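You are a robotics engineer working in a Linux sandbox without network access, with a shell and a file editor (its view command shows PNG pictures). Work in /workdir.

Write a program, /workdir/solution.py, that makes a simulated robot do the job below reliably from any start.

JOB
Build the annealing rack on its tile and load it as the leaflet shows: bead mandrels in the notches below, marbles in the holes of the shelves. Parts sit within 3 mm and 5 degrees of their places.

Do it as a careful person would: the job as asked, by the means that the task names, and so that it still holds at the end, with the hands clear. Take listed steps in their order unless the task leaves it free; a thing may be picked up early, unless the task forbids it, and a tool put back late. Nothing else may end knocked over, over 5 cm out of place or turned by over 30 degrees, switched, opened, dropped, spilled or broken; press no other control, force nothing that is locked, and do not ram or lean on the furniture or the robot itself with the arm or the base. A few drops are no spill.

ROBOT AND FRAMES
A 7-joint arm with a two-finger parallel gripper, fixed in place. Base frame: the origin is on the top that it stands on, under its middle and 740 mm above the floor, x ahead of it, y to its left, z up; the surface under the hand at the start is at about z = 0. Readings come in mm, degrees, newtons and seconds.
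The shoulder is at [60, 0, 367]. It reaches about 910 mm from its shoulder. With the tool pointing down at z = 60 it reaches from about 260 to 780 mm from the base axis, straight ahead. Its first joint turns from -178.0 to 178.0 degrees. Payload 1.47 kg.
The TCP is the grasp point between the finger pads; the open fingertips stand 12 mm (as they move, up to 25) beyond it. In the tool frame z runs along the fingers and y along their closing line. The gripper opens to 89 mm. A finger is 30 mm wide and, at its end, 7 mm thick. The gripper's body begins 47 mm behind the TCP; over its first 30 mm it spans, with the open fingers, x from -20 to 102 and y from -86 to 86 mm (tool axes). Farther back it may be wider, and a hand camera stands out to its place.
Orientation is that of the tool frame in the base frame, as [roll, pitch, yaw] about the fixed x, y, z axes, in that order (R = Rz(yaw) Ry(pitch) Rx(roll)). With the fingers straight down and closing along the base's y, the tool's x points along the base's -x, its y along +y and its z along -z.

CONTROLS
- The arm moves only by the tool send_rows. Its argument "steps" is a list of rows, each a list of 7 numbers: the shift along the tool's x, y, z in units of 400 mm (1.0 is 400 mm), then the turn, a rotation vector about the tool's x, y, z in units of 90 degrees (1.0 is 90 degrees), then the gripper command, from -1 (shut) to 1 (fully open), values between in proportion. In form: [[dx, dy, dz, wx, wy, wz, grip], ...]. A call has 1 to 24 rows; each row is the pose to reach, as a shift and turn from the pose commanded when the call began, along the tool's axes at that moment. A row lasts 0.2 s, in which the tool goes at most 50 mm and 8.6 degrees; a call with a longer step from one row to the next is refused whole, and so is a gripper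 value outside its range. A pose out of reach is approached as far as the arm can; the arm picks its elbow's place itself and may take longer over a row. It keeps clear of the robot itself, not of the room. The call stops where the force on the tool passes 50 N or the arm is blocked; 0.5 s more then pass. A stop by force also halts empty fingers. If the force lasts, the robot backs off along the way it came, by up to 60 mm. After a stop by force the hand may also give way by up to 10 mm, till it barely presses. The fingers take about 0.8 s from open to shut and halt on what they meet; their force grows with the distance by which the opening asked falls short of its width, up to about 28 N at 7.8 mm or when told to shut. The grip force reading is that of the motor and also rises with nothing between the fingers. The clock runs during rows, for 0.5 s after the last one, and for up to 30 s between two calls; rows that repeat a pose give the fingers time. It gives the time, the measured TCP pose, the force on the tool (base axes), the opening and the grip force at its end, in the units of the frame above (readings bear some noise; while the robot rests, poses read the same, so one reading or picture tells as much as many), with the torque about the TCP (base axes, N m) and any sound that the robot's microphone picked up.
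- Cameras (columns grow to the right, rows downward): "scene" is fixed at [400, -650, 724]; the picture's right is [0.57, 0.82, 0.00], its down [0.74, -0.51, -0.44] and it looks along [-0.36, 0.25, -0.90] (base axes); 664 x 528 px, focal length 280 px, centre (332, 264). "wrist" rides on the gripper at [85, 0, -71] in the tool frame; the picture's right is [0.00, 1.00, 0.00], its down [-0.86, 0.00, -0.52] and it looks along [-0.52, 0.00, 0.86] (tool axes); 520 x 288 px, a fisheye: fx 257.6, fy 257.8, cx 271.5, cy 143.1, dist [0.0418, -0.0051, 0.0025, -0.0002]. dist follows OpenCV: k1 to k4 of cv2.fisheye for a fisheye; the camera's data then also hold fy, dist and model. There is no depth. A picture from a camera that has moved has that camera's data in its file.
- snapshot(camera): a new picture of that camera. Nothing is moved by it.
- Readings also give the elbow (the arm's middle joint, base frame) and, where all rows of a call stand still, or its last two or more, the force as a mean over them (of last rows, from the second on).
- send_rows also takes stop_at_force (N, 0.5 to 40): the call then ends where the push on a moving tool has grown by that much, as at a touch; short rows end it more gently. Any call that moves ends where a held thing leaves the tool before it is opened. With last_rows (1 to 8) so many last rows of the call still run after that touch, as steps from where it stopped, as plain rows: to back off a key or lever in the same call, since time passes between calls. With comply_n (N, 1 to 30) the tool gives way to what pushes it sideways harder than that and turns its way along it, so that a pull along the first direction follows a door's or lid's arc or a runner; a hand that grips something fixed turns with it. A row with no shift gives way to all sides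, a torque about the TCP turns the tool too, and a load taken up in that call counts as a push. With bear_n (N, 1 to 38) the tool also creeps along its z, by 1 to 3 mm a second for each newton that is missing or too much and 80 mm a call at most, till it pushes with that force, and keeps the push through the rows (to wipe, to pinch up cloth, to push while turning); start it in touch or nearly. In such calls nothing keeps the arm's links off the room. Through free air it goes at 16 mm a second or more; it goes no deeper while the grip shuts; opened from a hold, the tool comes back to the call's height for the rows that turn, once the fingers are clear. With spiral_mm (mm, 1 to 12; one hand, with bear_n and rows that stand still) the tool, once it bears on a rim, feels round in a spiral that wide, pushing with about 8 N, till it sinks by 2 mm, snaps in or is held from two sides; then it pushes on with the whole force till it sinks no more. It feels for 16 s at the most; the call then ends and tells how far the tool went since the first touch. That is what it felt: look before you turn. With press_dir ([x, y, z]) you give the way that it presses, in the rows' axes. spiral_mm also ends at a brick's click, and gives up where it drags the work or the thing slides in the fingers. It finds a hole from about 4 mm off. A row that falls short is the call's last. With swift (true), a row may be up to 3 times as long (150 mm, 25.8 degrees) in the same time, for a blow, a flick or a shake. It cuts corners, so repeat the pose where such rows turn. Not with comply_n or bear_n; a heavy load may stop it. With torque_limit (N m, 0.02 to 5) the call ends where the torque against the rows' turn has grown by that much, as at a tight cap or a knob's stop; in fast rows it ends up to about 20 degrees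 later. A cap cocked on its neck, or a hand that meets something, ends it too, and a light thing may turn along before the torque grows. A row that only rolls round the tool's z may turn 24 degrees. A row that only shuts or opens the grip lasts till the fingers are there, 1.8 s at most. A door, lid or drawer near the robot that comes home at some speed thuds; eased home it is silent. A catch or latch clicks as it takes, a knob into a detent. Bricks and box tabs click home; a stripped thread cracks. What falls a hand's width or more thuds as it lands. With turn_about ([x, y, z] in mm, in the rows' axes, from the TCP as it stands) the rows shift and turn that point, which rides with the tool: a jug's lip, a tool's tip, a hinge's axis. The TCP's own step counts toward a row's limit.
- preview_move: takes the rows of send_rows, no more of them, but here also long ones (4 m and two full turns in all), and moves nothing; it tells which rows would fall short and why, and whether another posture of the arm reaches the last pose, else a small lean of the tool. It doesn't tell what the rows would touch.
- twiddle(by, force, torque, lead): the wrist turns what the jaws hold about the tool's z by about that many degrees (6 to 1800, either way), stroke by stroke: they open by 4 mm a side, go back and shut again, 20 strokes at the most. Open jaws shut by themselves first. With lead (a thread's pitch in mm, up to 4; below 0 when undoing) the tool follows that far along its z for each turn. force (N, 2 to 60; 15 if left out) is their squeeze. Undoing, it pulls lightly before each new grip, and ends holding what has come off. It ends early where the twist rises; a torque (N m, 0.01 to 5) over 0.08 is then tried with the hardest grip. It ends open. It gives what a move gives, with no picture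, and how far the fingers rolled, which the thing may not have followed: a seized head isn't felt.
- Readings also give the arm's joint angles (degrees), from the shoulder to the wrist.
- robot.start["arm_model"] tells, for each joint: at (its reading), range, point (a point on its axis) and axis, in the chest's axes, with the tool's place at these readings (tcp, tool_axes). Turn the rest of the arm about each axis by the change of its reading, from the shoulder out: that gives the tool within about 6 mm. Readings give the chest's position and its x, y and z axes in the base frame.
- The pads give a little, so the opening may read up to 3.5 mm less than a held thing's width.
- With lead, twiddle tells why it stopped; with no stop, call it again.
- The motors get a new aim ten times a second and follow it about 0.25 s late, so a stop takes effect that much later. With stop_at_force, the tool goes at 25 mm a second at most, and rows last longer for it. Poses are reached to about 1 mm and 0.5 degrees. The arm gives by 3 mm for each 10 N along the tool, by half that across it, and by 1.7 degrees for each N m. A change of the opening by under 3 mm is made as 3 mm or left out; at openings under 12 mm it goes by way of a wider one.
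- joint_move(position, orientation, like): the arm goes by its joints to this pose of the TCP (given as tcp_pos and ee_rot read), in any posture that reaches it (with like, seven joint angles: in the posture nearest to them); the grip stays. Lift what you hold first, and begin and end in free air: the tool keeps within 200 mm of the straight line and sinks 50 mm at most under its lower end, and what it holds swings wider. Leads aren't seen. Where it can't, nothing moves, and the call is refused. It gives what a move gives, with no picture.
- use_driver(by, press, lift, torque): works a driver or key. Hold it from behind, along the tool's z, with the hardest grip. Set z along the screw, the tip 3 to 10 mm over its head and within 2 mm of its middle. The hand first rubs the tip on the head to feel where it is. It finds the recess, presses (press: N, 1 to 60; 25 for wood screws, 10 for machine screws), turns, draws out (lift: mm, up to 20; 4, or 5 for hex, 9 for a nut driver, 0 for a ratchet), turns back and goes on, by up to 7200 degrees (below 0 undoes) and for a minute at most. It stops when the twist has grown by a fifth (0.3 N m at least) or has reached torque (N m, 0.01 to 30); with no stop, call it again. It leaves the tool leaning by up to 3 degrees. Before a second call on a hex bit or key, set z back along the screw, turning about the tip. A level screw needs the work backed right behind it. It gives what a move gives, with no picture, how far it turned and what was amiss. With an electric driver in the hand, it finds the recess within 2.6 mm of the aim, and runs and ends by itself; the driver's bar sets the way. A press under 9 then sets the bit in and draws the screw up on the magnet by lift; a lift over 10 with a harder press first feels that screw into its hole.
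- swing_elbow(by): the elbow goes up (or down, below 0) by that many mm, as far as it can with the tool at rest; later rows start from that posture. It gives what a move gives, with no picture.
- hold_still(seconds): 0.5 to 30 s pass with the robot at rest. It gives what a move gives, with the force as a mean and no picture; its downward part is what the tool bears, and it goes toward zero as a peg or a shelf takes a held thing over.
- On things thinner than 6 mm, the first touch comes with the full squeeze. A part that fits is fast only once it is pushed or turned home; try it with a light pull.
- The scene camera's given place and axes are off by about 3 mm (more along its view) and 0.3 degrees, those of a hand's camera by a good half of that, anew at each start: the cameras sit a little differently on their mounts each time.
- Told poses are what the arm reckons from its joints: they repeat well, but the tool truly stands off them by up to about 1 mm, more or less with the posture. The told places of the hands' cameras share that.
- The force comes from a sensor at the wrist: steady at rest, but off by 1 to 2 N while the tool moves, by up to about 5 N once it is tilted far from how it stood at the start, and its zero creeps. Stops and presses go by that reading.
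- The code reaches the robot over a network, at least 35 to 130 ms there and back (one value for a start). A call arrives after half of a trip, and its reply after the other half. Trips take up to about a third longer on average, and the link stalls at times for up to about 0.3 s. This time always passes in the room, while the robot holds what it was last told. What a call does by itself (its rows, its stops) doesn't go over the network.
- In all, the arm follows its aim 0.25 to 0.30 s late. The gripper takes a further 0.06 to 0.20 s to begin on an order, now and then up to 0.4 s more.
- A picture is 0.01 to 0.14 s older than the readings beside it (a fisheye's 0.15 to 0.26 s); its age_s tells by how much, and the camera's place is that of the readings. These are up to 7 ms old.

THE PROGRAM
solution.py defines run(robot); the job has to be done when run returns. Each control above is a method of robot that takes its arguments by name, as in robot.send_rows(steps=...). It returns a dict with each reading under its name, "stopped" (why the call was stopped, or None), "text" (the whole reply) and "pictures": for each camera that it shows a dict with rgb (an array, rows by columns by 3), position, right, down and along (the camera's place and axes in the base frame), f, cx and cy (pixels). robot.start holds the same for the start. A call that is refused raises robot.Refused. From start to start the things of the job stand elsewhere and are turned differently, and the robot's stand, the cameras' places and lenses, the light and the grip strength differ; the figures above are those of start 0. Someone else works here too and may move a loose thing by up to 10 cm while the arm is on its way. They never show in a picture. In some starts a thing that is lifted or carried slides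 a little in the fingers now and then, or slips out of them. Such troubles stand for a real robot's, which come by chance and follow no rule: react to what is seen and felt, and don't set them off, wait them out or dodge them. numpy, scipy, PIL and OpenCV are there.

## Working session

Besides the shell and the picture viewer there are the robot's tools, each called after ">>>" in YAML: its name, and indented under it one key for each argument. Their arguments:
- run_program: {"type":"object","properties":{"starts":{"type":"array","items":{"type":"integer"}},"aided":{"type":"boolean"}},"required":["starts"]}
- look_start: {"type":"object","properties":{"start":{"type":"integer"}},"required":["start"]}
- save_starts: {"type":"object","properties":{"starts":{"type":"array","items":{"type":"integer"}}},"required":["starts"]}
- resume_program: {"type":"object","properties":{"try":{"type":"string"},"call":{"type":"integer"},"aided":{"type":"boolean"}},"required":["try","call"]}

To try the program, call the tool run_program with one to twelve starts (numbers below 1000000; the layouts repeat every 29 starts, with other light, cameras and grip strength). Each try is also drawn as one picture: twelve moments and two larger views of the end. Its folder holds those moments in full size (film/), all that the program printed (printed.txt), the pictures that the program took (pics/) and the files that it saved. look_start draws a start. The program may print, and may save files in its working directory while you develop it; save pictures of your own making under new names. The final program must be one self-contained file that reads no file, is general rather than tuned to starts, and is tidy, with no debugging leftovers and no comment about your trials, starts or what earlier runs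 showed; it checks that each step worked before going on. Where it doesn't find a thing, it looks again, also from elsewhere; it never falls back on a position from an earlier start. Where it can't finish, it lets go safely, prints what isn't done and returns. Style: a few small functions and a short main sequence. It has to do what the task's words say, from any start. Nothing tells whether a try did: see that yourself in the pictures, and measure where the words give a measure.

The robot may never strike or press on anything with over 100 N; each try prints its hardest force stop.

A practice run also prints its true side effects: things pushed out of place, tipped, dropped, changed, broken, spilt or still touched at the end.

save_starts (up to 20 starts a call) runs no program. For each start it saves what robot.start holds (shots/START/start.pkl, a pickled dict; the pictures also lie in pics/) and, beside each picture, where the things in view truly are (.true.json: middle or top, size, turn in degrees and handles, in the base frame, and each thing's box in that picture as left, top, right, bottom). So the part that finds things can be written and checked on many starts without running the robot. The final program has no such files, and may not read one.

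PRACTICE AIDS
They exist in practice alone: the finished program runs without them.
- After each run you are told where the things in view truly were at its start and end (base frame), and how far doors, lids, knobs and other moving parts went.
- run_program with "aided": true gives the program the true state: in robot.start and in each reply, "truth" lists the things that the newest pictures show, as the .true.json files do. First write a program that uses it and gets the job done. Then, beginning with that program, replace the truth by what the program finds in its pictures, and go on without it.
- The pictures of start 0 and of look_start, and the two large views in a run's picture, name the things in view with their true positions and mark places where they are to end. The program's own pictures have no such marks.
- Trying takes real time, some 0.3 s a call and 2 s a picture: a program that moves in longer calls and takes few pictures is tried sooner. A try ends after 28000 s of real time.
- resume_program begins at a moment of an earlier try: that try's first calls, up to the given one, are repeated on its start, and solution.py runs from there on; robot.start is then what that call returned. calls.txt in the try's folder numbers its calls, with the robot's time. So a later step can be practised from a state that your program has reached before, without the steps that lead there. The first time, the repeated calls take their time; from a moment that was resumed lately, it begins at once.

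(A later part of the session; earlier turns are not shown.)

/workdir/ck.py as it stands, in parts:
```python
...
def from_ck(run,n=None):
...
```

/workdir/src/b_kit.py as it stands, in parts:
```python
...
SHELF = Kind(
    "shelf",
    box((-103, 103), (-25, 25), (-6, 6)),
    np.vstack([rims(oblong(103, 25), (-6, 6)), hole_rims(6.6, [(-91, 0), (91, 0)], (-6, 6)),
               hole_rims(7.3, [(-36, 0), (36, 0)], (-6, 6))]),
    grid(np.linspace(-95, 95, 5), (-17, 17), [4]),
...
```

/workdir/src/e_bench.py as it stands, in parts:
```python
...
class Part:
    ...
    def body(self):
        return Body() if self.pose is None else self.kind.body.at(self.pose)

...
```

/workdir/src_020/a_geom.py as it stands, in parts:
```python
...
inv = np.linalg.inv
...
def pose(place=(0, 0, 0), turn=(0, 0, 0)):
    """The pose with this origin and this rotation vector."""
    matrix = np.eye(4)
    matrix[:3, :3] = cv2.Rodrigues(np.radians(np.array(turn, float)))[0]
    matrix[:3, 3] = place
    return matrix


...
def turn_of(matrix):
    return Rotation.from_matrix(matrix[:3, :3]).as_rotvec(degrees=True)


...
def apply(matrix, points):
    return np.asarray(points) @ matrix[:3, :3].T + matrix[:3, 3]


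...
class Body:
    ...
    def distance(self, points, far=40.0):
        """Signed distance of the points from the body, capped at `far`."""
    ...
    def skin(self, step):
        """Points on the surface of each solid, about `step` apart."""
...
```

```bash
cd /workdir && cat src/e_*.py src/f_*.py
```

```text
# ---------------------------------------------------------------- what is where

SURE = 0.55                   # the score at which a thing needs no further search
LIKELY = 0.38                 # the least score of a thing that a search finds
SEEN = 0.3                    # the same for a look at a place where it is expected
SHADE = (-0.35, 0.03, -0.03)  # under the hand things look darker and warmer
AROUND = np.array([0 * X, 2.5 * X, -2.5 * X, 2.5 * Y, -2.5 * Y])
TOURS = (                     # the camera's place and heading for each picture
    [((x, -160, 300), -90) for x in (190, 0, -190)] + [((x, 80, 300), 90) for x in (-190, 0, 190)],
    [((x, y, 290), 0) for x, y in ((330, -170), (330, 20), (60, 30), (60, -170))]
    + [((x, y, 290), 180) for x, y in ((-60, -170), (-60, 30), (-330, 20), (-330, -170))])


@dataclass(eq=False)
class Part:
    kind: Kind
    pose: np.ndarray          # None while it is lost
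    staged: bool = False      # whether the robot has set it down before
    doubted: bool = False     # whether it has to be searched for afresh

    @property
    def body(self):
        return Body() if self.pose is None else self.kind.body.at(self.pose)

    @property
    def placed(self):
        return any(self.sits_at(goal) for goal in self.kind.goals)

    @property
    def loose(self):
        return self.pose is not None and not self.placed

    @property
    def stray(self):
        """Whether it lies on the rack, but not in a place of its own."""
        return self.loose and RACK.distance(self.body.skin(8)).min() < -2

    def sits_at(self, place):
        if self.pose is None or (np.abs(inv(place) @ self.pose)[:3, 3] > self.kind.leeway).any():
            return False
        return self.turned_as(place, 4.5)

    def turned_as(self, frame, tolerance):
        turns = inv(tidied(self.kind, self.pose)) @ frame @ self.kind.symmetries
        return np.trace(turns[:, :3, :3], axis1=1, axis2=2).max() > 1 + 2 * np.cos(np.radians(tolerance))


def tidied(kind, frame):
    """The same pose, with a round thing's meaningless roll set to a plain value."""
    axis = frame[:3, 2] * np.sign(frame[2, 2] + 1e-9)
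    if kind is MARBLE:
        return pose(frame[:3, 3])
    if kind.symmetries is not ROUND:
        return frame
    heading = np.degrees(np.arctan2(axis[1], axis[0])) if axis[2] < 0.97 else 0
    return swung(pose(frame[:3, 3], Z * heading), Z, axis)


def settled(kind, frame, ground):
    """The pose, levelled and set on what bears it, if it is nearly so and there is room for that."""
    rise = frame[2, :3]
    axis = np.abs(rise).argmax()
    level = swung(frame, frame[:3, axis], Z * np.sign(rise[axis]))
    if abs(rise[axis]) < np.cos(np.radians(8)):
        return frame
    for place in kind.homes + kind.goals:
        if Part(kind, frame).sits_at(place):
            return raised(level, place[2, 3] - level[2, 3])
    skin = apply(level, kind.body.skin(4))
    gap = ground.distance(skin[skin[:, 2] < skin[:, 2].min() + 1]).min()
    before, after = (ground.distance(skin - drop * Z).min() for drop in (0, gap))
    return raised(level, -gap) if abs(gap) < 6 and after > max(-2, min(before, 0) - 0.7) else frame


def colour_seen(kind, frame, views, others):
    """The share of the thing's visible core that has its colour."""
    core = apply(frame, kind.core)
    colours = np.concatenate([view.colour_map(kind)[view.index(view.project(core))][view.sees(core, Body(), others)]
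                              for view in views])
    return colours.sum() / (len(colours) + 0.5)


def locate(kind, guess, views, others, slack=(4, 4, 4, 8, 8, 8), shifts=(0 * X,)):
    """The thing's pose near the guess, tried with each shift, and a score of how surely it is there."""
    about = pose(guess[:3, 3])
    fits = [fit(kind.outline, kind.body, pose(shift) @ guess, views, others, slack, about) for shift in shifts]
    scored = [(frame, share * colour_seen(kind, frame, views, others)) for frame, share in fits]
    return max(scored, key=lambda found: found[1] - 0.004 * np.linalg.norm((found[0] - guess)[:3, 3]))


def oddness(kind, frame, others):
    """How far the pose is from one in which a thing can lie: sunk into the ground, afloat or on its teeth."""
    skin = apply(frame, kind.body.skin(6))
    upturned = kind is REST and frame[2, 1] < -0.7
    return max(0, -(TABLE + MAT).distance(skin).min(), others.distance(skin).min()) + 20 * upturned


def overlaps(kind, frame, body):
    return body.distance(apply(frame, np.vstack([0 * X, kind.core, kind.body.skin(8)]))).min() < -4


def in_the_way(kind, frame, body):
    """Whether the body lies over a part in this pose."""
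    return body.distance(spread(np.array([raised(frame, h) for h in (12, 24, 40)]), kind.body.skin(6))).min() < -0.5


class Bench:
    """What the robot knows of the things on the table."""

    def __init__(self, arm):
        self.arm = arm
        self.parts = [Part(kind, home) for kind in PARTS for home in kind.homes]
        self.walls = union(LEAFLET.body.at(pose((x, 150, 6), X * 60)) for x in (-200, 200))
        self.tried = []           # poses of the hand in which a grip went wrong or a push was made

    def world(self, *without):
        return FIXTURES + self.walls + union(part.body for part in self.parts if part not in without)

    def misgivings(self, hands):
        """For each pose of the hand, the cost of trying the like again."""
        return sum((4 * (np.abs((hands - tried) * (40, 40, 40, 1)).max((1, 2)) < 8) for tried in self.tried),
                   np.zeros(len(hands)))

    def tour(self, stations):
        """Takes a picture from each station that the arm can get to."""
        shots = []
        for place, heading in stations:
            hand = hand_pose(place, heading, 25) @ pose((-85, 0, 71))
            if self.arm.posture([hand, raised(hand, max(0, 250 - hand[2, 3]))], self.world()) is not None:
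                with contextlib.suppress(NoWay):
                    self.arm.travel(hand, self.world())
                    shots.append(self.arm.shoot())
        return shots

    def views(self, shots, shade=0):
        views = [self.arm.view(shot, shade) for shot in shots]
        for view in views:
            view.mask(self.walls)
        return views

    def look_at(self, part, guess, slack):
        """The part's pose near the guess, from one picture in the shade of the hand, or None."""
        others = self.world(part)
        frame, score = locate(part.kind, guess, self.views([self.arm.shoot()], SHADE), others, slack, AROUND)
        return settled(part.kind, frame, others) if score > SEEN else None

    def get_bearings(self):
        """Finds the kit, the camera's true seat, the leaflet and then the parts."""
        arm, prior = self.arm, self.walls
        arm.move(raised(arm.hand, max(0, 400 - arm.hand[2, 3])))
        shots = [arm.shoot("scene"), arm.shoot()]
        for stations in TOURS:
            arm.kit = arm.kit @ kit_in([arm.view(shot) for shot in shots])
            self.walls = prior + ROBOT_STAND.at(inv(arm.kit))
            shots = shots[2:] + self.tour(stations)
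            if self.calibrate(shots):
                break
        else:
            raise Trouble("the kit was not found")
        leaflet, share = leaflet_in([arm.view(shot) for shot in shots])
        self.walls = (LEAFLET.body.at(leaflet) if share > 0.5 else prior) + ROBOT_STAND.at(inv(arm.kit))
        self.take_stock(self.views(shots))

    def calibrate(self, shots):
        """Sets the kit's pose, the camera's seat and the tile's colour; tells whether the kit fits."""
        arm = self.arm
        arm.kit = arm.kit @ kit_in([arm.view(shot) for shot in shots])
        views = [arm.view(shot) for shot in shots]
        told, parts = views[0].camera, union(part.body for part in self.parts)
        frame, share = fit(KIT_OUTLINE, FIXTURES, pose(), views, parts, (5, 5, 0.05, 0.02, 0.02, 1, 2, 2, 4, 0.3, 0.3, 0.3),
                           reaches=(9, 7, 6, 4, 2.5, 1.5, 1.5))
        if share < 0.55:
            return False
        arm.kit, arm.mount = arm.kit @ frame, inv(told) @ views[0].camera
        tile = apply(frame, grid(np.linspace(-70, 70, 8), (-20, 0, 20), [TILE_TOP]))
        samples = np.vstack([np.dstack([view.smooth, view.tones])[view.index(view.project(tile))]
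                             [view.sees(tile, Body(), Body())] for view in views])
        arm.white = np.median(samples[samples[:, 0] <= max(np.percentile(samples[:, 0], 25), 240), 3:], 0)
        return True

    def survey(self):
        """Looks the table over, closely at doubted parts, and from other sides if a part is not found."""
        shots = self.tour([((*part.pose[:2, 3], 250), heading)
                           for part in self.parts if part.doubted for heading in (-150, -30, 90)])
        for stations in TOURS:
            shots += self.tour(stations)
            self.take_stock(self.views(shots))
            if all(part.pose is not None for part in self.parts):
                break

    def built_in(self, part):
        """Whether the part is in its place under a shelf, which hides it and keeps it there."""
        shelves = union(other.body for other in self.parts if other.kind is SHELF and other.placed)
        return part.placed and part.pose[2, 3] < 70 and shelves.distance(part.pose[:3, 3] + 40 * Z) < 30

    def take_stock(self, views):
        """Checks each part where it was last seen, and searches for those that are not surely there."""
        hints = {kind: kind.homes + kind.goals for kind in PARTS}
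        built = [(part.kind, part.pose) for part in self.parts if part.placed and not part.doubted]
        for part in self.parts:
            if part.pose is not None and not self.built_in(part):
                hints[part.kind].append(part.pose)
                frame, score = locate(part.kind, part.pose, views, self.world(part))
                sure = not part.doubted and score > (SEEN if part.placed else SURE)
                part.pose = settled(part.kind, tidied(part.kind, frame), self.world(part)) if sure else None
            part.doubted = False
        for kind in PARTS:
            for frame in self.search(kind, views, hints[kind]) if self.lost(kind) else []:
                self.admit(kind, frame)
        for kind, frame in built:
            if in_the_way(kind, frame, union(part.body for part in self.parts if part.stray)):
                self.admit(kind, frame)

    def lost(self, kind):
        return [part for part in self.parts if part.kind is kind and part.pose is None]

    def admit(self, kind, frame):
        """Takes this to be the pose of a lost part, unless another part is there."""
        if self.lost(kind) and not overlaps(kind, frame, union(part.body for part in self.parts)):
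            self.lost(kind)[0].pose = frame

    def search(self, kind, views, hints):
        """All poses in which a thing of this kind shows, the surest first."""
        others = self.world()
        ground = FIXTURES + union(part.body for part in self.parts if part.placed)
        guesses = [tidied(kind, climb(kind, rough, views)[0]) for rough in candidates(kind, views, ground, self.walls)]
        if kind is REST:
            guesses += [guess @ turn(X, 180) for guess in guesses]
        found = []
        for guess in guesses + hints:
            fitted, score = locate(kind, guess, views, others)
            frame = settled(kind, tidied(kind, fitted), others)
            score -= 0.03 * oddness(kind, fitted, others)
            if score > LIKELY and FIXTURES.distance(frame[:3, 3]) > 3:
                found.append((score, frame))
        return [frame for _, frame in sorted(found, key=lambda pair: -pair[0])]


# ---------------------------------------------------------------- planning

HOVER = 55                    # from here the hand looks at a part before taking it
STROKE = 28                   # how far a part is pushed when there is no room to grip it
FINGERTIPS = box((-15, 15), (-9, 9), (0, 25)).skin(5)
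SNUG = 6                      # the least by which the jaws open wider than a part


@dataclass(eq=False)
class Move:
    """How a part gets from one pose to another."""
    part: Part
    grip: Grip
    source: np.ndarray
    target: np.ndarray
    cost: float
    held: np.ndarray = None   # the part's pose in the hand, once it is lifted


def backed(hand, distance):
    """The hand drawn back as nearly upward as it can go between its fingers."""
    across = hand[:3, 1]
    return pose(unit(Z - across * across[2]) * distance) @ hand


def clearances(hand, gap, others):
    """How far the fingers, and the rest of the hand, keep from other things on their way in."""
    hands = np.array([backed(hand, distance) for distance in (0, 12, 30)])
    return [others.distance(spread(hands, points), far).min() for points, far in zip(hand_skin(gap), (10, 20))]


def hover_over(hand, others):
    """The nearest pose over the hand's in which the jaws have room to be open."""
    hovers = [backed(hand, HOVER + more) for more in (0, 20, 45, 75)]
    return next((hover for hover in hovers if min(clearances(hover, OPEN, others)) > 8), hovers[-1])


def crowding(hand, width, others):
    """The cost of gripping this near to other things."""
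    fingers, rest = clearances(hand, min(width + SNUG, OPEN), others)
    fingers = min(fingers, others.distance(apply(hand, hand_skin(width)[0]), 10).min())
    if fingers < 0.6 or rest < 4:
        return np.inf
    return 7 / (fingers + 0.5) - 0.6 + 30 / rest - 1.5


def opening_for(hand, width, others):
    """The widest fair opening for which the fingers have room."""
    narrow = clearances(hand, min(width + SNUG, OPEN), others)[0]
    for margin in (18, 14, 10):
        fingers, rest = clearances(hand, min(width + margin, OPEN), others)
        if fingers > min(narrow - 0.7, margin / 3) and rest > 4:
            return width + margin
    return width + SNUG


def awkwardness(arm, hands):
    """The cost of leaning the hand, of tipping its jaws and of winding the wrist."""
    lean = np.degrees(np.arccos(np.clip(-hands[:, 2, 2], -1, 1)))
    outward = unit((hands[:, :3, 3] - inv(arm.kit)[:3, 3]) * (1, 1, 0))
    winding = 1 - (unit(hands[:, :3, 0] * (1, 1, 0)) * outward).sum(1)
    return np.where(lean > 66, np.inf, (lean / 18) ** 2 + 8 * hands[:, 2, 1] ** 2 + 0.3 * winding ** 2)


def strain(joints):
    """The cost of twisting the upper arm and the forearm, and of folding the elbow."""
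    return (joints[2] / 25) ** 2 + (joints[4] / 60) ** 2 + (max(joints[3] - 150, 0) / 10) ** 2


def best_stance(bench, frames, grip, others, limit):
    """Of these poses of a part, the one that the hand holds most easily, and its cost if under the limit."""
    hands, best = frames @ grip.hand, None
    costs = awkwardness(bench.arm, hands) + bench.misgivings(hands)
    for i in np.argsort(costs):
        if costs[i] > limit - 0.2:
            break
        cost = costs[i] + crowding(hands[i], grip.width, others)
        joints = bench.arm.posture([backed(hands[i], d) for d in (0, 60, 130)], others) if cost < limit else None
        if joints is not None and (cost := cost + strain(joints)) < limit:
            best, limit = frames[i], cost
    return best, limit


def plan(bench, part, targets, steepest, ignored=None):
    """The easiest move of the part to one of the targets, or None."""
    kind, others = part.kind, bench.world(part, ignored)
    parts = union(other.body for other in bench.parts if other not in (part, ignored))
    targets = [target for target in targets if not in_the_way(kind, target, parts)]
    if not targets or in_the_way(kind, part.pose, parts):
        return None
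    sources = part.pose @ np.array(kind.symmetries)
    targets = np.array([target @ symmetry for target in targets for symmetry in kind.symmetries])
    best, limit = None, 40
    for grip in sorted(kind.grips, key=lambda grip: grip.cost):
        usable = targets[(targets @ grip.hand)[:, 2, 2] < -np.cos(np.radians(steepest))]
        least = grip.cost + awkwardness(bench.arm, usable @ grip.hand).min(initial=np.inf)
        source, taking = best_stance(bench, sources, grip, others, limit - least) if least < limit else (None, 0)
        if source is not None:
            target, putting = best_stance(bench, usable, grip, others, limit - grip.cost - taking)
            if target is not None:
                limit = grip.cost + taking + putting
                best = Move(part, grip, source, target, limit)
    return best


def free_places(bench, part, stands):
    """Poses at a few roomy places on the mat or beside it, well within reach, for setting the part down."""
    skin, base = part.kind.body.skin(8), inv(bench.arm.kit)[:3, 3]
    floors = [apply(stand, skin)[:, 2].min() for stand in stands]
    frames = np.array([
        pose((x, y, MAT_TOP * (abs(x) < 310) - floor), Z * np.degrees(np.arctan2(y - base[1], x - base[0]))) @ stand
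        for x, y in grid(np.arange(-440, 441, 20), np.arange(-170, 71, 20)) for stand, floor in zip(stands, floors)])
    points = spread(frames, skin)
    others = TILE + HOLDERS + bench.walls + union(other.body for other in bench.parts)
    rim = np.abs(box((-310, 310), (-220, 100), (-99, 999)).distance(points, 99)).min(1)
    room = np.minimum(others.distance(points).min(1), rim * 0.7)
    ease = 1 - np.abs(np.linalg.norm(frames[:, :3, 3] - base, axis=1) - 450) / 400
    places = distinct(frames, np.where(room > 10, room * ease, 0), 5, 60)
    return [frame for frame in frames[room > 10] if any((frame[:2, 3] == place[:2, 3]).all() for place in places)]


def set_aside(bench, part, ignored=None):
    """A move that sets the part down on a free place, as handily turned as can be, or else in its holder."""
    moves = []
    for stands in part.kind.stands:
        if move := plan(bench, part, free_places(bench, part, stands), 66, ignored):
            if move.cost < 20 or part.staged:
                return move
            moves.append(move)
    return min(moves, key=lambda move: move.cost) if moves else plan(bench, part, part.kind.homes, 32, ignored)


def behind(part, way, side, heading, lean):
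    """The pose of the shut hand just behind the part, for a push along `way`; None if it would miss the part."""
    floor = apply(part.pose, part.kind.body.skin(12))[:, 2].min()
    spot = (part.pose[:3, 3] + np.cross(Z, way) * side) * (1, 1, 0) + Z * (floor + 5)
    hand = grip(pose(spot, Z * heading), 0, lean, corner_depth(lean, 0)).hand
    backs = np.arange(130)
    gaps = part.body.distance(apply(hand, FINGERTIPS) - way * backs[:, None, None]).min(1)
    return pose(-way * backs[gaps < 3].max()) @ hand if gaps.min() < -2.5 else None


def push_paths(part, way):
    """Paths on which the shut hand comes down behind the part, pushes it along `way` and leaves it again."""
    for side, heading, lean in itertools.product((0, 22, -22, 33, -33), range(0, 360, 15), (0, 20, -20, 40, -40)):
        start, end = (behind(part, way, side, heading, angle) for angle in (lean, lean / 2))
        if start is not None and end is not None:
            end = pose(way * (STROKE + 3)) @ end
            before, after = start @ pose(-Z * 70), end @ pose(-Z * 70)
            yield np.array([raised(before, 70), before, start, end, after, raised(after, 70)])


def push_cost(bench, path, others):
    hands = np.concatenate([np.linspace(first, last, 3) for first, last in zip(path, path[1:])])
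    fingers, rest = (others.distance(spread(hands, points), 20).min() for points in hand_skin(0))
    joints = bench.arm.posture(path, others) if fingers > 2 and rest > 5 else None
    return np.inf if joints is None else 10 / fingers + 30 / rest + strain(joints) + bench.misgivings(path).sum()


def push_ways(bench, part):
    """Directions to push the part in: first those after which it can be gripped, then the roomiest."""
    kind, others, ways = part.kind, bench.world(part), []
    for way in np.array(spins(Z, 30))[:, :3, 0]:
        target = pose(way * STROKE) @ part.pose
        skin = apply(target, kind.body.skin(6))
        if others.distance(skin).min() > -8 and TABLE.distance(target[:3, 3] * (1.1, 1.1, 0)) < 0.1:
            costs = [grip.cost + best_stance(bench, target @ kind.symmetries, grip, others, 25)[1] for grip in kind.grips]
            ways.append((min(*costs, 25), -others.distance(skin).mean(), way))
    return [way for *_, way in sorted(ways, key=lambda entry: entry[:2])]


def plan_push(bench, part):
    """The path of a push that makes room for gripping the part, or None."""
    others = bench.world(part)
    for way in push_ways(bench, part):
        paths = [(push_cost(bench, path, others), path) for path in push_paths(part, way)]
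        cost, path = min(paths, key=lambda pair: pair[0], default=(np.inf, None))
        if cost < 20:
            return path
    return None


def clear_away(bench, part):
    """A move that sets the part aside, or first what lies on it."""
    for other in bench.parts:
        if other.pose is not None and other.pose[2, 3] > part.pose[2, 3] and in_the_way(part.kind, part.pose, other.body):
            return clear_away(bench, other)
    return set_aside(bench, part)


def neighbours(bench, part, *places):
    """The few parts nearest to the part or to the places; for a stray part, also those of the rack."""
    points = [frame[:3, 3] for frame in (part.pose, *places)]
    nearness = {other: other.body.distance(points, 110).min() for other in bench.parts
                if other is not part and (other.loose or part.stray)}
    return [other for other in sorted(nearness, key=nearness.get)[:5] if nearness[other] < 110]


def next_move(bench, parts, kind, goal):
    """The move of one of these parts that fills the goal, else one that helps toward this, or None."""
    moves = [move for part in parts if part.kind is kind and (move := plan(bench, part, [goal], 32))]
    if moves:
        return min(moves, key=lambda move: move.cost)
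    for part in parts:
        for other in [] if part.stray else neighbours(bench, part, goal):
            if plan(bench, part, [goal], 32, other) and (move := clear_away(bench, other)):
                return move
        if move := set_aside(bench, part):
            return move
    for part in parts:
        for other in neighbours(bench, part):
            if set_aside(bench, part, other) and (move := clear_away(bench, other)):
                return move
    return None
```

```bash
cd /workdir && cat src/g_*.py src/z_dev.py; cat ed.py lg.sh
```

```text
# ---------------------------------------------------------------- the job

SLIDES = np.arange(0, 16, 1.5)
MOST_MOVES, MOST_SETBACKS = 70, 16


def take(bench, move):
    """Looks at the part from close by, grips it and lifts it."""
    arm, part, grip = bench.arm, move.part, move.grip
    others, hand = bench.world(part), move.source @ grip.hand
    arm.travel(hover_over(hand, others), bench.world(), onward=[hand])
    frame = bench.look_at(part, move.source, (4, 4, 1, 3, 3, 6))
    if frame is None:
        raise Trouble(f"the {part.kind.name} is not where it was")
    move.source = part.pose = frame
    hand = move.source @ grip.hand
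    arm.jaws(opening_for(hand, grip.width, others))
    if arm.move(backed(hand, 40), 10, stop_at_force=6):
        arm.move(hand, 3, stop_at_force=5)
    offset = (inv(arm.hand) @ hand)[:3, 3]
    if np.linalg.norm(offset) > 2.5:
        raise Trouble(f"the fingers met something at the {part.kind.name}")
    arm.jaws(0)
    check_hold(arm, move)
    move.held = pose(offset * (1, 0, 1)) @ inv(grip.hand)
    lifted = arm.move(raised(hand, 25), 8, stop_at_force=14)
    check_hold(arm, move)
    if not lifted:
        raise Trouble(f"the {part.kind.name} is caught on something")


def check_hold(arm, move):
    if not -5 < arm.gap - move.grip.width < 3:
        raise Trouble(f"the {move.part.kind.name} is not well in the fingers")


def in_hand(move, hand, views, others):
    """The pose of the held part, which may have slid between the fingers, down as it was then or is now."""
    kind, expected = move.part.kind, hand @ move.held
    downs = [unit(-frame[2, :3] * (1, 0, 1)) for frame in (move.source @ move.grip.hand, hand)]
    ways = unit(np.linspace(*downs[::-1], 1 + int(angle_between(*downs) / 28)))
    fits = [fit(kind.outline, kind.body, hand @ pose(way * slide) @ move.held, views, others,
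                (0.2, 0.2, 0.7, 0.5, 1.5, 0.5), hand @ pose(Z * 15), (4, 2.5, 1.5)) for way in ways for slide in SLIDES]
    return max(fits, key=lambda found: found[1] - 0.008 * np.linalg.norm((found[0] - expected)[:3, 3]))[0]


def sight(bench, move):
    """Measures the part in the hand and the tile in one picture; gives the hand's pose for the target."""
    arm, kind = bench.arm, move.part.kind
    views = bench.views([arm.shoot()])
    check_hold(arm, move)
    frame = in_hand(move, arm.hand, views, bench.world(move.part))
    move.held = inv(arm.hand) @ frame
    parts = union(part.body for part in bench.parts if part is not move.part) + kind.body.at(frame)
    tile, share = fit(TILE_OUTLINE, TILE, pose(), views, parts, (1, 1, 0.7, 0.05, 0.05, 0.3), reaches=(4, 2.5, 1.5))
    on_rack = TILE.distance(move.target[:3, 3], 99) < 80 and share > 0.6
    return (tile if on_rack else pose()) @ move.target @ inv(move.held)


def lower(arm, hand, start):
    """Lowers the hand till its load bears, giving way to pushes from the side; tells how high it stayed."""
    arm.move(raised(hand, start), 4, stop_at_force=4)
    weight = arm.force
    arm.move(raised(hand, -SLIDES[-1] - 4), 1.5, stop_at_force=3)
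    for _ in range(20):
        push, height = arm.force - weight, arm.hand[2, 3] - hand[2, 3]
        if push[2] > (4 if height < 2 else 9) or height < -SLIDES[-1] - 3 or arm.gap < 3:
            break
        arm.move(pose((*np.clip(push[:2] * 0.4, -0.8, 0.8), -1.2)) @ inv(arm.kit) @ arm.aim)
    return arm.hand[2, 3] - hand[2, 3]


def put(bench, move):
    """Carries the part over its target, lines it up by sight, lowers it home and lets go."""
    arm, part, kind = bench.arm, move.part, move.part.kind
    others, above, hand = bench.world(part), kind.sink + 18, move.target @ inv(move.held)
    arm.travel(raised(hand, above), others, kind.body.at(move.held), [hand])
    for aside in AROUND * 0.7:
        hand = pose(aside) @ sight(bench, move)
        height = lower(arm, hand, kind.sink + 5)
        check_hold(arm, move)
        if height < 3.5:
            break
        arm.move(raised(hand, above), 8)
    else:
        raise Trouble(f"the {kind.name} does not go in")
    part.pose, part.staged = move.target, True
    let_go(bench, move)
    frame = bench.look_at(part, move.target, (3, 3, 1, 3, 3, 3))
    if frame is None:
        raise Trouble(f"the {kind.name} did not stay where it was put")
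    part.pose = frame


def let_go(bench, move):
    """Opens as far as there is room, draws back and opens fully."""
    arm, hand, others = bench.arm, inv(bench.arm.kit) @ bench.arm.aim, bench.world(move.part)
    if arm.opening == 0:
        arm.jaws(opening_for(hand, max(arm.gap, move.grip.width), others))
    move.held = None
    arm.move(hover_over(hand, others), 10, stop_at_force=15)
    arm.jaws(OPEN)


def nudge(bench, parts):
    """Pushes one of these parts, which no grip can get at, a little way with the shut fingers."""
    arm = bench.arm
    for part in parts:
        part.doubted = True
        if (path := plan_push(bench, part)) is not None:
            bench.tried.append(path[2])
            arm.travel(path[0], bench.world(), onward=path[:0:-1])
            arm.jaws(0)
            if arm.move(path[1], 8, stop_at_force=4) and arm.move(path[2], 3, stop_at_force=4):
                arm.move(path[3], 1.5, stop_at_force=4)
            back = arm.hand @ pose(-Z * 70)
            for hand in (back, raised(back, 70)):
                arm.move(hand, 10, stop_at_force=15)
            arm.jaws(OPEN)
            return


def take_back(bench, move):
    """Sets a part that is still in the fingers down where it came from, or else where it is."""
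    arm, kind, hand = bench.arm, move.part.kind, move.source @ inv(move.held)
    arm.jaws(0)
    if arm.gap < 3:
        return
    if np.linalg.norm((arm.hand - hand)[:2, 3]) > 10:
        arm.move(raised(arm.hand, 25), 8, stop_at_force=15)
        try:
            arm.travel(raised(hand, 35), bench.world(move.part), kind.body.at(move.held), [hand])
        except Trouble:
            hand = raised(arm.hand, -apply(arm.hand @ move.held, kind.body.skin(8))[:, 2].min())
    lower(arm, hand, 25)


def carry_out(bench, move):
    """Makes the move; if it goes wrong, the hand ends empty and clear."""
    try:
        take(bench, move)
        put(bench, move)
    except Trouble:
        move.part.doubted = True
        bench.tried += [frame @ move.grip.hand for frame in (move.source, move.target)]
        if move.held is not None:
            take_back(bench, move)
        let_go(bench, move)
        raise


def open_goals(bench):
    """The places in the rack that are still empty, in the leaflet's order."""
    return [(kind, goal) for kind in PARTS for goal in kind.goals
            if not any(part.kind is kind and part.sits_at(goal) for part in bench.parts)]


def advance(bench):
    """Makes the next move toward filling the first empty place; what has fallen on the rack goes first."""
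    kind, goal = open_goals(bench)[0]
    loose = [part for part in bench.parts if part.loose]
    parts = [part for part in loose if part.stray] or [part for part in loose if part.kind is kind]
    if not parts:
        raise Trouble(f"no {kind.name} is in sight")
    if (move := next_move(bench, parts, kind, goal)) is None:
        nudge(bench, parts)
        raise Trouble(f"there was no room to grip the {parts[0].kind.name}")
    carry_out(bench, move)


def build(bench):
    """Fills the rack; looks it all over after each setback, before the shelves go on and at the end."""
    setbacks, stale = 0, False
    for _ in range(MOST_MOVES):
        try:
            if stale or len(open_goals(bench)) in (0, len(SHELF.goals + MARBLE.goals)):
                bench.survey()
            if not open_goals(bench) or setbacks >= MOST_SETBACKS:
                return
            advance(bench)
            stale = False
        except Trouble as trouble:
            print("Setback:", trouble)
            setbacks, stale = setbacks + 1, True


def run(robot):
    bench = Bench(Arm(robot))
    try:
        bench.get_bearings()
    except Trouble as trouble:
        print("Nothing is built:", trouble)
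        return
    build(bench)
    missing = [kind.name for kind, _ in open_goals(bench)]
    print("Not in place: " + ", ".join(missing) if missing else "The rack is built and loaded.")


# ---- dev hooks
import pickle, time as _time
_LOG = open("log.txt", "w"); _SHOTS = []; _T0 = _time.process_time()
def L(*a): print(*a, file=_LOG, flush=True)
def _f(v, n=1): return "(" + ",".join(f"{x:.{n}f}" for x in v) + ")"
def _p(T): return _f(T[:3, 3]) + _f(turn_of(T))
def _h(T): return _f(T[:3, 3]) + "hd%.0f ln%.0f" % (np.degrees(np.arctan2(T[1, 0], T[0, 0])), np.degrees(np.arcsin(T[2, 0])))
def _wrap(owner, name, after):
    old = owner[name] if isinstance(owner, dict) else getattr(owner, name)
    def new(*a, **k):
        try: r = old(*a, **k)
        except Trouble as e:
            L("  !!", name, e); raise
        after(r, *a, **k); return r
    if isinstance(owner, dict): owner[name] = new
    else: setattr(owner, name, new)
def _mv(r, arm, target, *a, **k):
    E = arm.hand[:3, 3] - target[:3, 3]
    L("    t%.0f move" % arm.reading["t"], _h(target), "err", _f(E), _f(turn_of(arm.hand @ inv(target))), "F", _f(inv(arm.kit)[:3, :3] @ arm.reading["force"]), "gap", arm.gap, (arm.reading["stopped"] or "").replace("stopped in row ", "STOP").replace(": the force on the tool changed by as much as was asked; the commanded pose now lies on the row's line, as far along as the tool got", ""), {x: y for x, y in k.items() if x != "stop_at_force"} or "")
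_wrap(Arm, "move", _mv)
_wrap(Arm, "travel", lambda r, arm, t, *a, **k: L("    t%.0f travel" % arm.reading["t"], _h(t), "via z%.0f" % (inv(arm.kit) @ arm.aim)[2, 3], np.round(arm.reading["joint angles"]).astype(int).tolist()))
_wrap(Arm, "jaws", lambda r, arm, o: L("    jaws %.0f" % o, arm.gap, arm.reading["finger_force"], "F", _f(inv(arm.kit)[:3, :3] @ arm.reading["force"])))
def _sh(r, arm, *a):
    _SHOTS.append(dict(shot=r, kit=arm.kit, mount=arm.mount, white=arm.white, fits=[], t=arm.reading["t"])); L("    shot", len(_SHOTS) - 1)
_wrap(Arm, "shoot", _sh)
def _loc(r, kind, guess, views, *a, **k):
    if len(views) == 1:
        L("    locate", kind.name, _f(r[0][:3, 3]), "d", _f((r[0] - guess)[:3, 3]), _f(turn_of(r[0] @ inv(guess))), "score %.2f" % r[1], "shot", len(_SHOTS) - 1); _SHOTS[-1]["fits"].append((kind.name, r[0], guess))
_wrap(globals(), "locate", _loc)
def _inh(r, move, hand, views, others):
    kind, held = move.part.kind, move.held
    guess = hand @ held; r = r, 0
    L("    locate-held", kind.name, _f(r[0][:3, 3]), "d", _f((r[0] - guess)[:3, 3]), _f(turn_of(r[0] @ inv(guess))), "score %.2f" % r[1], "shot", len(_SHOTS) - 1)
    _SHOTS[-1]["fits"].append((kind.name, r[0], guess)); _SHOTS[-1]["held"] = (kind.name, hand, held, others.solids)
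_wrap(globals(), "in_hand", _inh)
def _fit(r, outline, own, guess, views, *a, **k):
    if outline is TILE_OUTLINE or outline is KIT_OUTLINE:
        L("    tile", _p(r[0]), "%.2f" % r[1]); _SHOTS[-1]["fits"].append(("tile", r[0], guess))
_wrap(globals(), "fit", _fit)
def _nm(m, *a): L("MOVE none") if m is None else L("MOVE", m.part.kind.name, _f(m.source[:3, 3], 0), "->", _f(m.target[:3, 3], 0), "w", m.grip.width, "cost %.1f" % m.cost, _h(m.source @ m.grip.hand), _h(m.target @ m.grip.hand), "cpu %.0f" % (_time.process_time() - _T0))
_wrap(globals(), "next_move", _nm)
_wrap(Bench, "take_stock", lambda r, b, v, *a: L("STOCK", *[p.kind.name[:2] + ("?" if p.pose is None else "*" if p.placed else _f(p.pose[:3, 3], 0) + ("t%.0f" % angle_between(p.pose[:3, 2], Z) if p.kind in (REST, POST) else "")) for p in b.parts]))
_wrap(globals(), "lower", lambda r, arm, *a: L("    lowered %.1f" % r, "F", _f(arm.force)))
_wrap(globals(), "plan_push", lambda r, b, p: L("MOVE push", p.kind.name, _f(p.pose[:3, 3], 0), None if r is None else _h(r[2]) + _h(r[3])))
def _pt(r, bench, move):
    T = getattr(bench.arm.robot, "truth", None)
    if T:
        c = [apply(inv(bench.arm.kit), t["centre"]) for t in T]; i = np.argmin([np.linalg.norm(x - move.target[:3, 3]) for x in c])
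        L("    truth", move.part.kind.name, _f(c[i] - move.target[:3, 3]), "seen", _f((move.part.pose - move.target)[:3, 3]), "tilt", T[i]["tilt"])
_wrap(globals(), "put", _pt)
for _n in ("take", "advance"): _wrap(globals(), _n, lambda *a, **k: None)

class _Count:
    def __init__(self, robot, n=0): self._r, self.n, self.start, self.Refused = robot, n, robot.start, robot.Refused
    def __getattr__(self, name):
        def call(**k):
            self.n += 1; r = getattr(self._r, name)(**k); self.last = r
            if name == 'snapshot': self.truth = r.get('truth')
            if "spiral_mm" in k or "bear_n" in k or "comply_n" in k: L("      text:", r["text"][:400].replace("\n", " | "))
            return r
        return call
def _save(bench):
    arm = bench.arm
    state = dict(arm={k: v for k, v in vars(arm).items() if k not in ("robot", "reading", "kinematics")}, kin=vars(arm.kinematics),
                 bench={k: v for k, v in vars(bench).items() if k not in ("arm", "parts", "walls")}, walls=bench.walls.solids,
                 parts=[{k: v for k, v in vars(p).items() if k != "kind"} for p in bench.parts], n=arm.robot.n,
                 reading={k: v for k, v in arm.reading.items() if k != "pictures"})
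    pickle.dump(state, open("ck_%d.pkl" % arm.robot.n, "wb")); L("CK", arm.robot.n)
def _load(robot, path):
    state = pickle.load(open(path, "rb"))
    arm = Arm.__new__(Arm); vars(arm).update(state["arm"]); arm.robot, arm.reading = robot, state["reading"]; robot.n = state["n"]
    arm.kinematics = Kinematics.__new__(Kinematics); vars(arm.kinematics).update(state["kin"])
    if arm.kinematics.high[3] == 172: arm.kinematics.low = arm.kinematics.low - 8; arm.kinematics.high = arm.kinematics.high + 8
    bench = Bench(arm); vars(bench).update(state["bench"]); bench.walls = Body(state["walls"])
    for p, q in zip(bench.parts, state["parts"]): vars(p).update(q)
    return bench
_next = next_move
def next_move(bench, *a):
    if _time.process_time() - _T0 > 500 or bench.arm.reading["t"] > 2600: print("dev cap"); raise SystemExit
    _save(bench); return _next(bench, *a)
def _truth(arm, *names):
    r = arm.robot.snapshot(camera="scene")
    for t in r.get("truth", []):
        if any(n in t["name"] for n in names): L("      truth", t["name"], _f(apply(inv(arm.kit), t["centre"])), t["yaw"], t["tilt"])
_run = run
def run(robot):
    robot = _Count(robot)
    try:
        if robot.start["t"] > 0.5:
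            bench = _load(robot, open("/workdir/resume.txt").read().strip())
            (globals().get("experiment") or build)(bench)
        elif "experiment" in globals():
            bench = Bench(Arm(robot)); bench.get_bearings(); experiment(bench)
        else:
            _run(robot)
    except SystemExit:
        pass
    finally:
        if robot.start.get("truth"):
            T = robot.snapshot(camera="scene")["truth"]; K = inv(_SHOTS[-1]["kit"]); G = np.array([g[:3, 3] for k in PARTS for g in k.goals])
            E = [(t["name"].split()[-1][:4], min(apply(K, t["centre"]) - G, key=np.linalg.norm)) for t in T]
            E = [(n, e) for n, e in E if n != "tile"]; M = np.median([e for n, e in E], 0); E = [(n, e - M) for n, e in E]
            L("END truth", *[n + _f(e) for n, e in E if np.linalg.norm(e) > 1.3][:8], "| n", len(E), "mean", _f(M))
        L("END cpu %.0f" % (_time.process_time() - _T0)); pickle.dump(_SHOTS, open("shots.pkl", "wb"))
def sub(p,*pairs):
    s=open(p).read()
    for a,b in pairs:
        assert s.count(a)==1,(p,a,s.count(a))
        s=s.replace(a,b)
    open(p,'w').write(s)
def between(p,a,b,new):
    s=open(p).read(); i=s.index(a); j=s.index(b,i) if b else len(s)
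    open(p,'w').write(s[:i]+new+s[j:])
#!/bin/bash
# lg.sh run [width]: drops, troubles and what followed
for d in /workdir/runs/*$1*; do echo "== $(basename $d)"; awk '/^(DROP|END)/{print; if($0~/^DROP/) n=3; next} /^  !! (advance)/{print; n=3; next} /^STOCK/{if(n>0){gsub(/ma\(-?16[5-7],-1[06][3-7],37\)/,"mb"); gsub(/sh\(-?27[789],-(39|40|41),32\)/,"sh"); gsub(/ma\(-?(69|70|71),-1(29|30|31|79|80|81),33\)/,"mh"); print}; next} /^MOVE/{if(n>0){print; n--}}' $d/log.txt | cut -c1-${2:-170}; done
```

```bash
cd /workdir && d=runs/023_start79; grep -n "way down" $d/log.txt | head; n=$(grep -n "travel stopped on the way down" $d/log.txt | head -1 | cut -d: -f1); sed -n "$((n-28)),$((n+12))p" $d/log.txt | cut -c1-220; cat ck.py; ls $d | head -50; grep -n "" $d/calls.txt | sed -n 500,525p | cut -c1-300
```

```text
560:  !! travel stopped on the way down
561:  !! put stopped on the way down
575:  !! advance stopped on the way down
607:  !! travel stopped on the way down
608:  !! put stopped on the way down
620:  !! advance stopped on the way down
652:  !! travel stopped on the way down
653:  !! put stopped on the way down
666:  !! advance stopped on the way down
698:  !! travel stopped on the way down
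    locate shelf (379.6,-170.4,6.8) d (-0.4,-0.4,0.8) (-0.2,-0.2,-0.0) score 0.83 shot 82
    truth shelf (0.2,0.1,0.1) seen (-0.4,-0.4,0.0) tilt 0
    t869 move (380.6,-170.2,119.1)hd-97 ln0 err (-0.1,0.4,0.3) (-0.1,0.0,-0.1) F (-0.4,0.6,0.3) gap 88.8  
    t872 travel (190.0,-113.0,199.7)hd-90 ln25 via z200 [63, -1, 3, 149, 49, 13, -70]
    shot 83
    t875 travel (-0.0,-113.0,199.7)hd-90 ln25 via z200 [38, 17, 5, 123, 38, 27, -80]
    shot 84
    t878 travel (-190.0,-113.0,199.7)hd-90 ln25 via z200 [29, 44, 1, 80, 29, 47, -78]
    shot 85
    t884 travel (-190.0,33.0,199.7)hd90 ln25 via z200 [32, 50, -1, 65, -21, 80, 128]
    shot 86
    t887 travel (0.0,33.0,199.7)hd90 ln25 via z200 [43, 20, -1, 113, -20, 66, 143]
    shot 87
    t890 travel (190.0,33.0,199.7)hd90 ln25 via z200 [52, 0, 9, 139, -13, 64, 159]
    shot 88
STOCK re* re* ma* ma* ma* ma* po* po* po(93,-7,41)t90 po* sh* sh(380,-170,6) ma(-166,-105,37) ma(-166,-165,37) ma(166,-105,37) ma(166,-165,37)
CK 503
MOVE shelf (-1,39,88) -> (440,50,6) w 50 cost 8.4 (-6.7,39.5,110.0)hd-180 ln-15 (440.0,44.1,28.0)hd-90 ln-15 cpu 237
    t926 travel (-6.7,39.5,165.0)hd-180 ln-15 via z165 [28, 21, 2, 117, 8, 55, 24]
    shot 89
    locate shelf (-1.5,40.5,88.8) d (-0.7,1.0,0.8) (0.2,0.2,-0.1) score 0.81 shot 89
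    jaws 68 67.7 0.0 F (-0.4,0.6,0.1)
    t930 move (-7.4,40.5,150.0)hd-180 ln-15 err (0.5,-0.2,0.1) (-0.2,0.1,-0.0) F (-0.4,0.6,0.3) gap 67.7  
    t933 move (-7.4,40.5,110.0)hd-180 ln-15 err (0.7,0.2,0.1) (-0.2,0.1,-0.0) F (-0.5,0.5,0.2) gap 67.7  
    jaws 0 50.0 28.0 F (-0.5,0.6,0.5)
    t937 move (-7.4,40.5,135.0)hd-180 ln-15 err (0.2,-0.0,-0.1) (-0.2,0.1,-0.0) F (-0.4,0.5,-2.1) gap 50.0  
    t938 move (-7.2,40.4,176.1)hd-180 ln-15 err (0.1,0.4,-0.2) (0.0,-0.1,0.0) F (-0.5,0.6,-2.1) gap 50.0  
    t943 move (440.0,44.8,56.1)hd-90 ln-15 err (0.4,-0.3,75.3) (-0.0,-0.1,0.0) F (-0.5,0.4,-1.7) gap 50.0 STOP4 
  !! travel stopped on the way down
  !! put stopped on the way down
    jaws 0 50.0 27.3 F (-0.5,0.5,-1.8)
    t945 move (440.4,44.3,156.6)hd-90 ln-15 err (0.3,0.6,0.4) (-0.0,0.0,-0.0) F (-0.4,0.4,-2.0) gap 50.0  
    t947 travel (-6.8,40.5,145.1)hd-180 ln-15 via z145 [29, 23, 1, 118, 9, 53, 23]
    t948 move (-6.8,40.5,135.1)hd-180 ln-15 err (0.6,0.3,-0.3) (0.2,-0.0,0.1) F (-0.4,0.5,-1.9) gap 50.0  
    t952 move (-6.8,40.5,91.1)hd-180 ln-15 err (-0.0,0.1,22.8) (0.2,0.1,0.1) F (-0.3,0.7,-1.0) gap 50.0 STOP14 
    t953 move (-6.7,40.5,112.7)hd-180 ln-15 err (-0.4,-0.2,1.0) (0.2,0.2,0.1) F (0.7,1.1,2.3) gap 50.0  
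    t954 move (-6.3,40.8,111.5)hd-180 ln-15 err (-0.9,-0.5,2.2) (0.2,0.2,0.1) F (-0.0,0.7,4.8) gap 50.0  
    t954 move (-6.1,40.9,110.3)hd-180 ln-15 err (-1.0,-0.5,3.3) (0.2,0.2,0.1) F (0.9,0.9,6.8) gap 50.0  
    t955 move (-5.6,41.0,109.1)hd-180 ln-15 err (-1.6,-0.6,4.5) (0.1,0.2,0.0) F (0.1,0.8,8.7) gap 50.0  
    lowered 3.5 F (0.1,0.8,8.7)
    jaws 68 67.7 0.1 F (-0.3,0.6,0.1)
src=open('t_why.py').read(); exec(src[:src.index("if __name__=='__main__':\n  for s in map")])
import glob
def fix(k):
    if k.high[3]==172: k.low=k.low-8; k.high=k.high+8
def from_ck(run,n=None):
    d=glob.glob(f'runs/*{run}*')[-1]
    if n is None: n=max(int(f.split('_')[-1][:-4]) for f in glob.glob(d+'/ck_*.pkl'))
    state=pickle.load(open(f'{d}/ck_{n}.pkl','rb')); r=R()
    arm=Arm.__new__(Arm); vars(arm).update(state['arm']); arm.robot,arm.reading=r,state['reading']
    arm.kinematics=Kinematics.__new__(Kinematics); vars(arm.kinematics).update(state['kin'])
    fix(arm.kinematics)
    r.k=Kinematics.__new__(Kinematics); vars(r.k).update(state['kin'])
    fix(r.k); r.g=89; r.n=0; r.out(arm.aim,np.array(arm.reading['joint angles']))
    b=Bench(arm); vars(b).update(state['bench']); b.walls=Body(state['walls'])
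    for p,q in zip(b.parts,state['parts']): vars(p).update(q)
    return b
calls.txt
ck_1005.pkl
ck_117.pkl
ck_141.pkl
ck_165.pkl
ck_193.pkl
ck_215.pkl
ck_23.pkl
ck_237.pkl
ck_260.pkl
ck_284.pkl
ck_326.pkl
ck_372.pkl
ck_395.pkl
ck_45.pkl
ck_462.pkl
ck_503.pkl
ck_552.pkl
ck_599.pkl
ck_647.pkl
ck_69.pkl
ck_712.pkl
ck_761.pkl
ck_808.pkl
ck_857.pkl
ck_915.pkl
ck_93.pkl
ck_937.pkl
ck_963.pkl
film
film.png
log.txt
pics
printed.txt
shots.pkl
solution.py
500:500 888.4 s snapshot
501:501 890.5 s joint_move
502:502 891.6 s hold_still
503:503 891.7 s snapshot
504:504 925.9 s joint_move
505:505 927.0 s hold_still
506:506 927.1 s snapshot
507:507 928.5 s send_rows
508:508 929.6 s send_rows
509:509 933.0 s send_rows
510:510 935.0 s send_rows
511:511 936.6 s send_rows
512:512 937.7 s send_rows
513:513 939.9 s joint_move
514:514 942.6 s send_rows
515:515 943.5 s send_rows
516:516 945.1 s send_rows
517:517 947.3 s joint_move
518:518 948.5 s send_rows
519:519 951.9 s send_rows
520:520 952.6 s send_rows
521:521 953.5 s send_rows
522:522 954.3 s send_rows
523:523 955.1 s send_rows
524:524 956.5 s send_rows
525:525 959.3 s send_rows
```

```bash
cd /workdir && export OMP_NUM_THREADS=1 OPENBLAS_NUM_THREADS=1 && cat > /tmp/q.py <<'E'
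exec(open('ck.py').read())
b=from_ck('023_start79',503)
print(np.round(inv(b.arm.kit),2))
for s in b.walls.solids: print(np.round(s[0][:3,3]),np.round(turn_of(s[0])),s[1])
sh=pose((440,50,109),Z*90)
print(b.walls.distance(apply(sh,SHELF.body.skin(6)),200).min())
print(np.round(apply(b.arm.kit,[(440,50,109),(440,153,109),(440,-53,109)])))
E
python /tmp/q.py; ls runs/023_start79/film
```

```text
[[-1.0000e+00  0.0000e+00 -0.0000e+00  4.4006e+02]
 [-0.0000e+00 -1.0000e+00  0.0000e+00  2.8715e+02]
 [-0.0000e+00  0.0000e+00  1.0000e+00  5.0000e-02]
 [ 0.0000e+00  0.0000e+00  0.0000e+00  1.0000e+00]]
[-89. 322.  94.] [60.  1.  1.] [211. 153.  75.]
[440. 246.  79.] [   0.   -0. -180.] [138. 177.  21.]
[440. 287.  29.] [   0.   -0. -180.] [110. 110.  29.]
[380. 287. 265.] [   0.   -0. -180.] [ 68.  68. 165.]
[550. 117. 650.] [   0.   -0. -180.] [ 45.  45. 550.]
2.921856835760366
[[  0. 237. 109.]
 [  0. 134. 109.]
 [  0. 340. 109.]]
00_0s.png
01_78s.png
02_131s.png
03_184s.png
04_292s.png
05_452s.png
06_695s.png
07_926s.png
08_1147s.png
09_1369s.png
10_1698s.png
11_1993s.png
```

View /workdir/runs/023_start79/film.png

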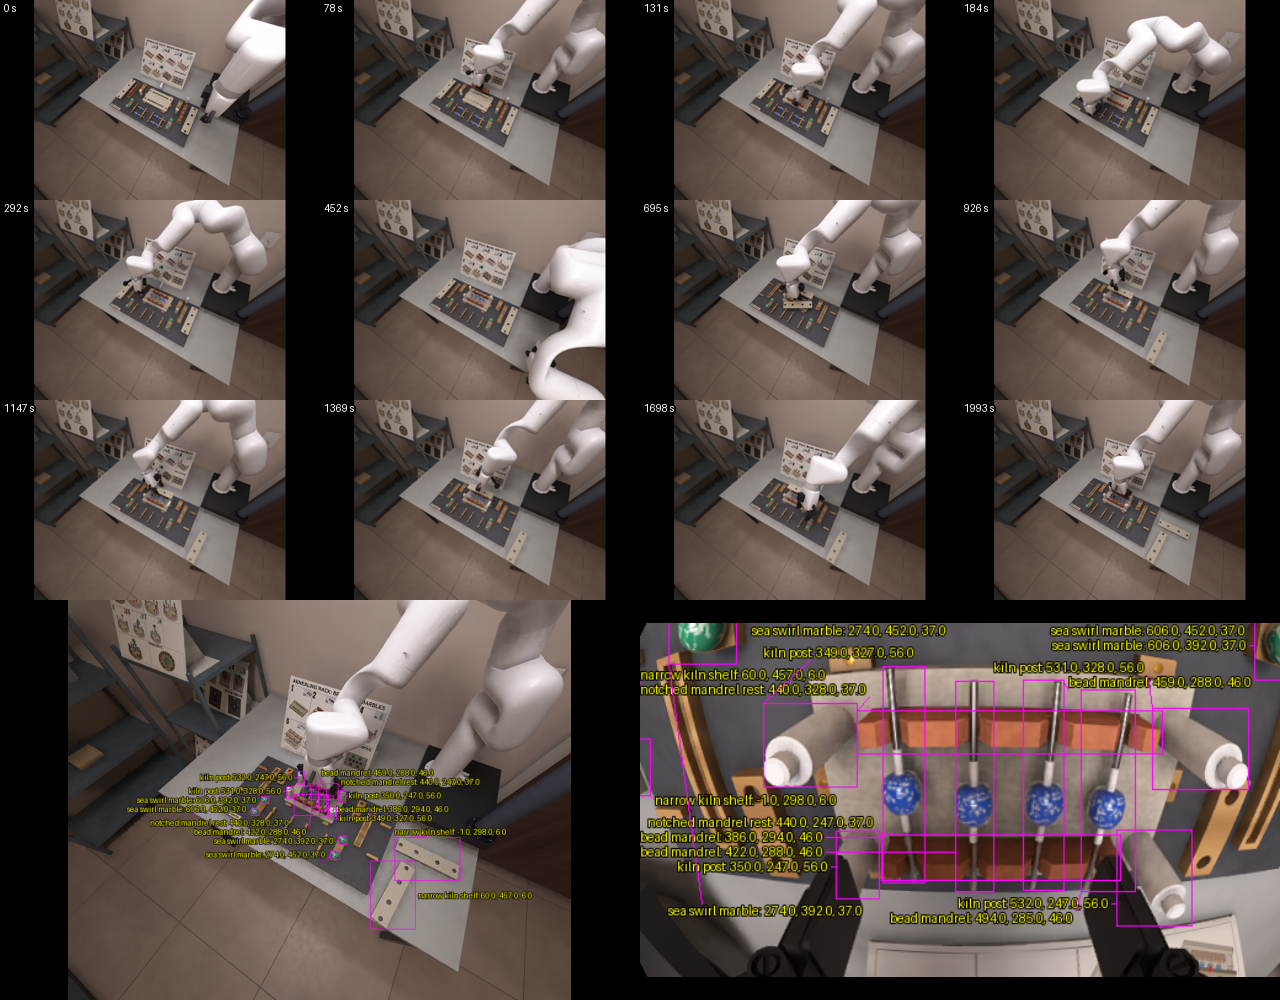

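```bash
cd /workdir && cat runs/0{19,20,22,23}_*/log.txt | grep -E "^    locate [a-z]+ " | awk '{for(i=1;i<=NF;i++) if($i=="score") s=$(i+1); if(s<0.42) c[$2" "sprintf("%.2f",int(s*20)/20)]++; n[$2]++} END{for(k in c) print k, c[k]; for(k in n) print "total",k,n[k]}' | sort; for f in runs/0{19,20,23}_*/log.txt; do grep -A1 -HE "^    locate [a-z]+ .*score 0\.[012]" $f | cut -c1-170; done | grep -v '^--' | head -60
```

```text
marble 0.35 7
marble 0.40 4
post 0.10 1
post 0.20 2
post 0.25 3
post 0.30 1
post 0.35 6
post 0.40 1
total mandrel 270
total marble 226
total post 356
total rest 198
total shelf 132
runs/019_start33/log.txt:    locate post (-148.4,-20.9,50.3) d (-0.6,0.2,0.3) (0.0,-0.9,-0.4) score 0.26 shot 32
runs/019_start33/log.txt-  !! take the post is not where it was
runs/019_start44/log.txt:    locate post (437.6,-170.5,10.4) d (-2.4,-0.5,-0.1) (-0.5,-0.0,-3.4) score 0.22 shot 47
runs/019_start44/log.txt-  !! put the post did not stay where it was put
runs/023_start58/log.txt:    locate post (-438.4,-151.2,10.2) d (1.6,-1.2,-0.2) (-1.2,0.2,0.3) score 0.29 shot 44
runs/023_start58/log.txt-  !! put the post did not stay where it was put
runs/023_start85/log.txt:    locate post (-219.8,97.5,50.1) d (-0.1,0.5,0.1) (0.1,-0.6,0.9) score 0.29 shot 36
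runs/023_start85/log.txt-  !! take the post is not where it was
runs/023_start85/log.txt:    locate post (162.5,-48.2,50.3) d (2.5,1.8,0.3) (-0.8,-0.7,0.2) score 0.21 shot 65
runs/023_start85/log.txt-  !! put the post did not stay where it was put
runs/023_start85/log.txt:    locate post (380.2,-150.8,36.1) d (0.2,-0.8,0.1) (1.5,-1.1,-0.0) score 0.12 shot 76
runs/023_start85/log.txt-  !! put the post did not stay where it was put
```

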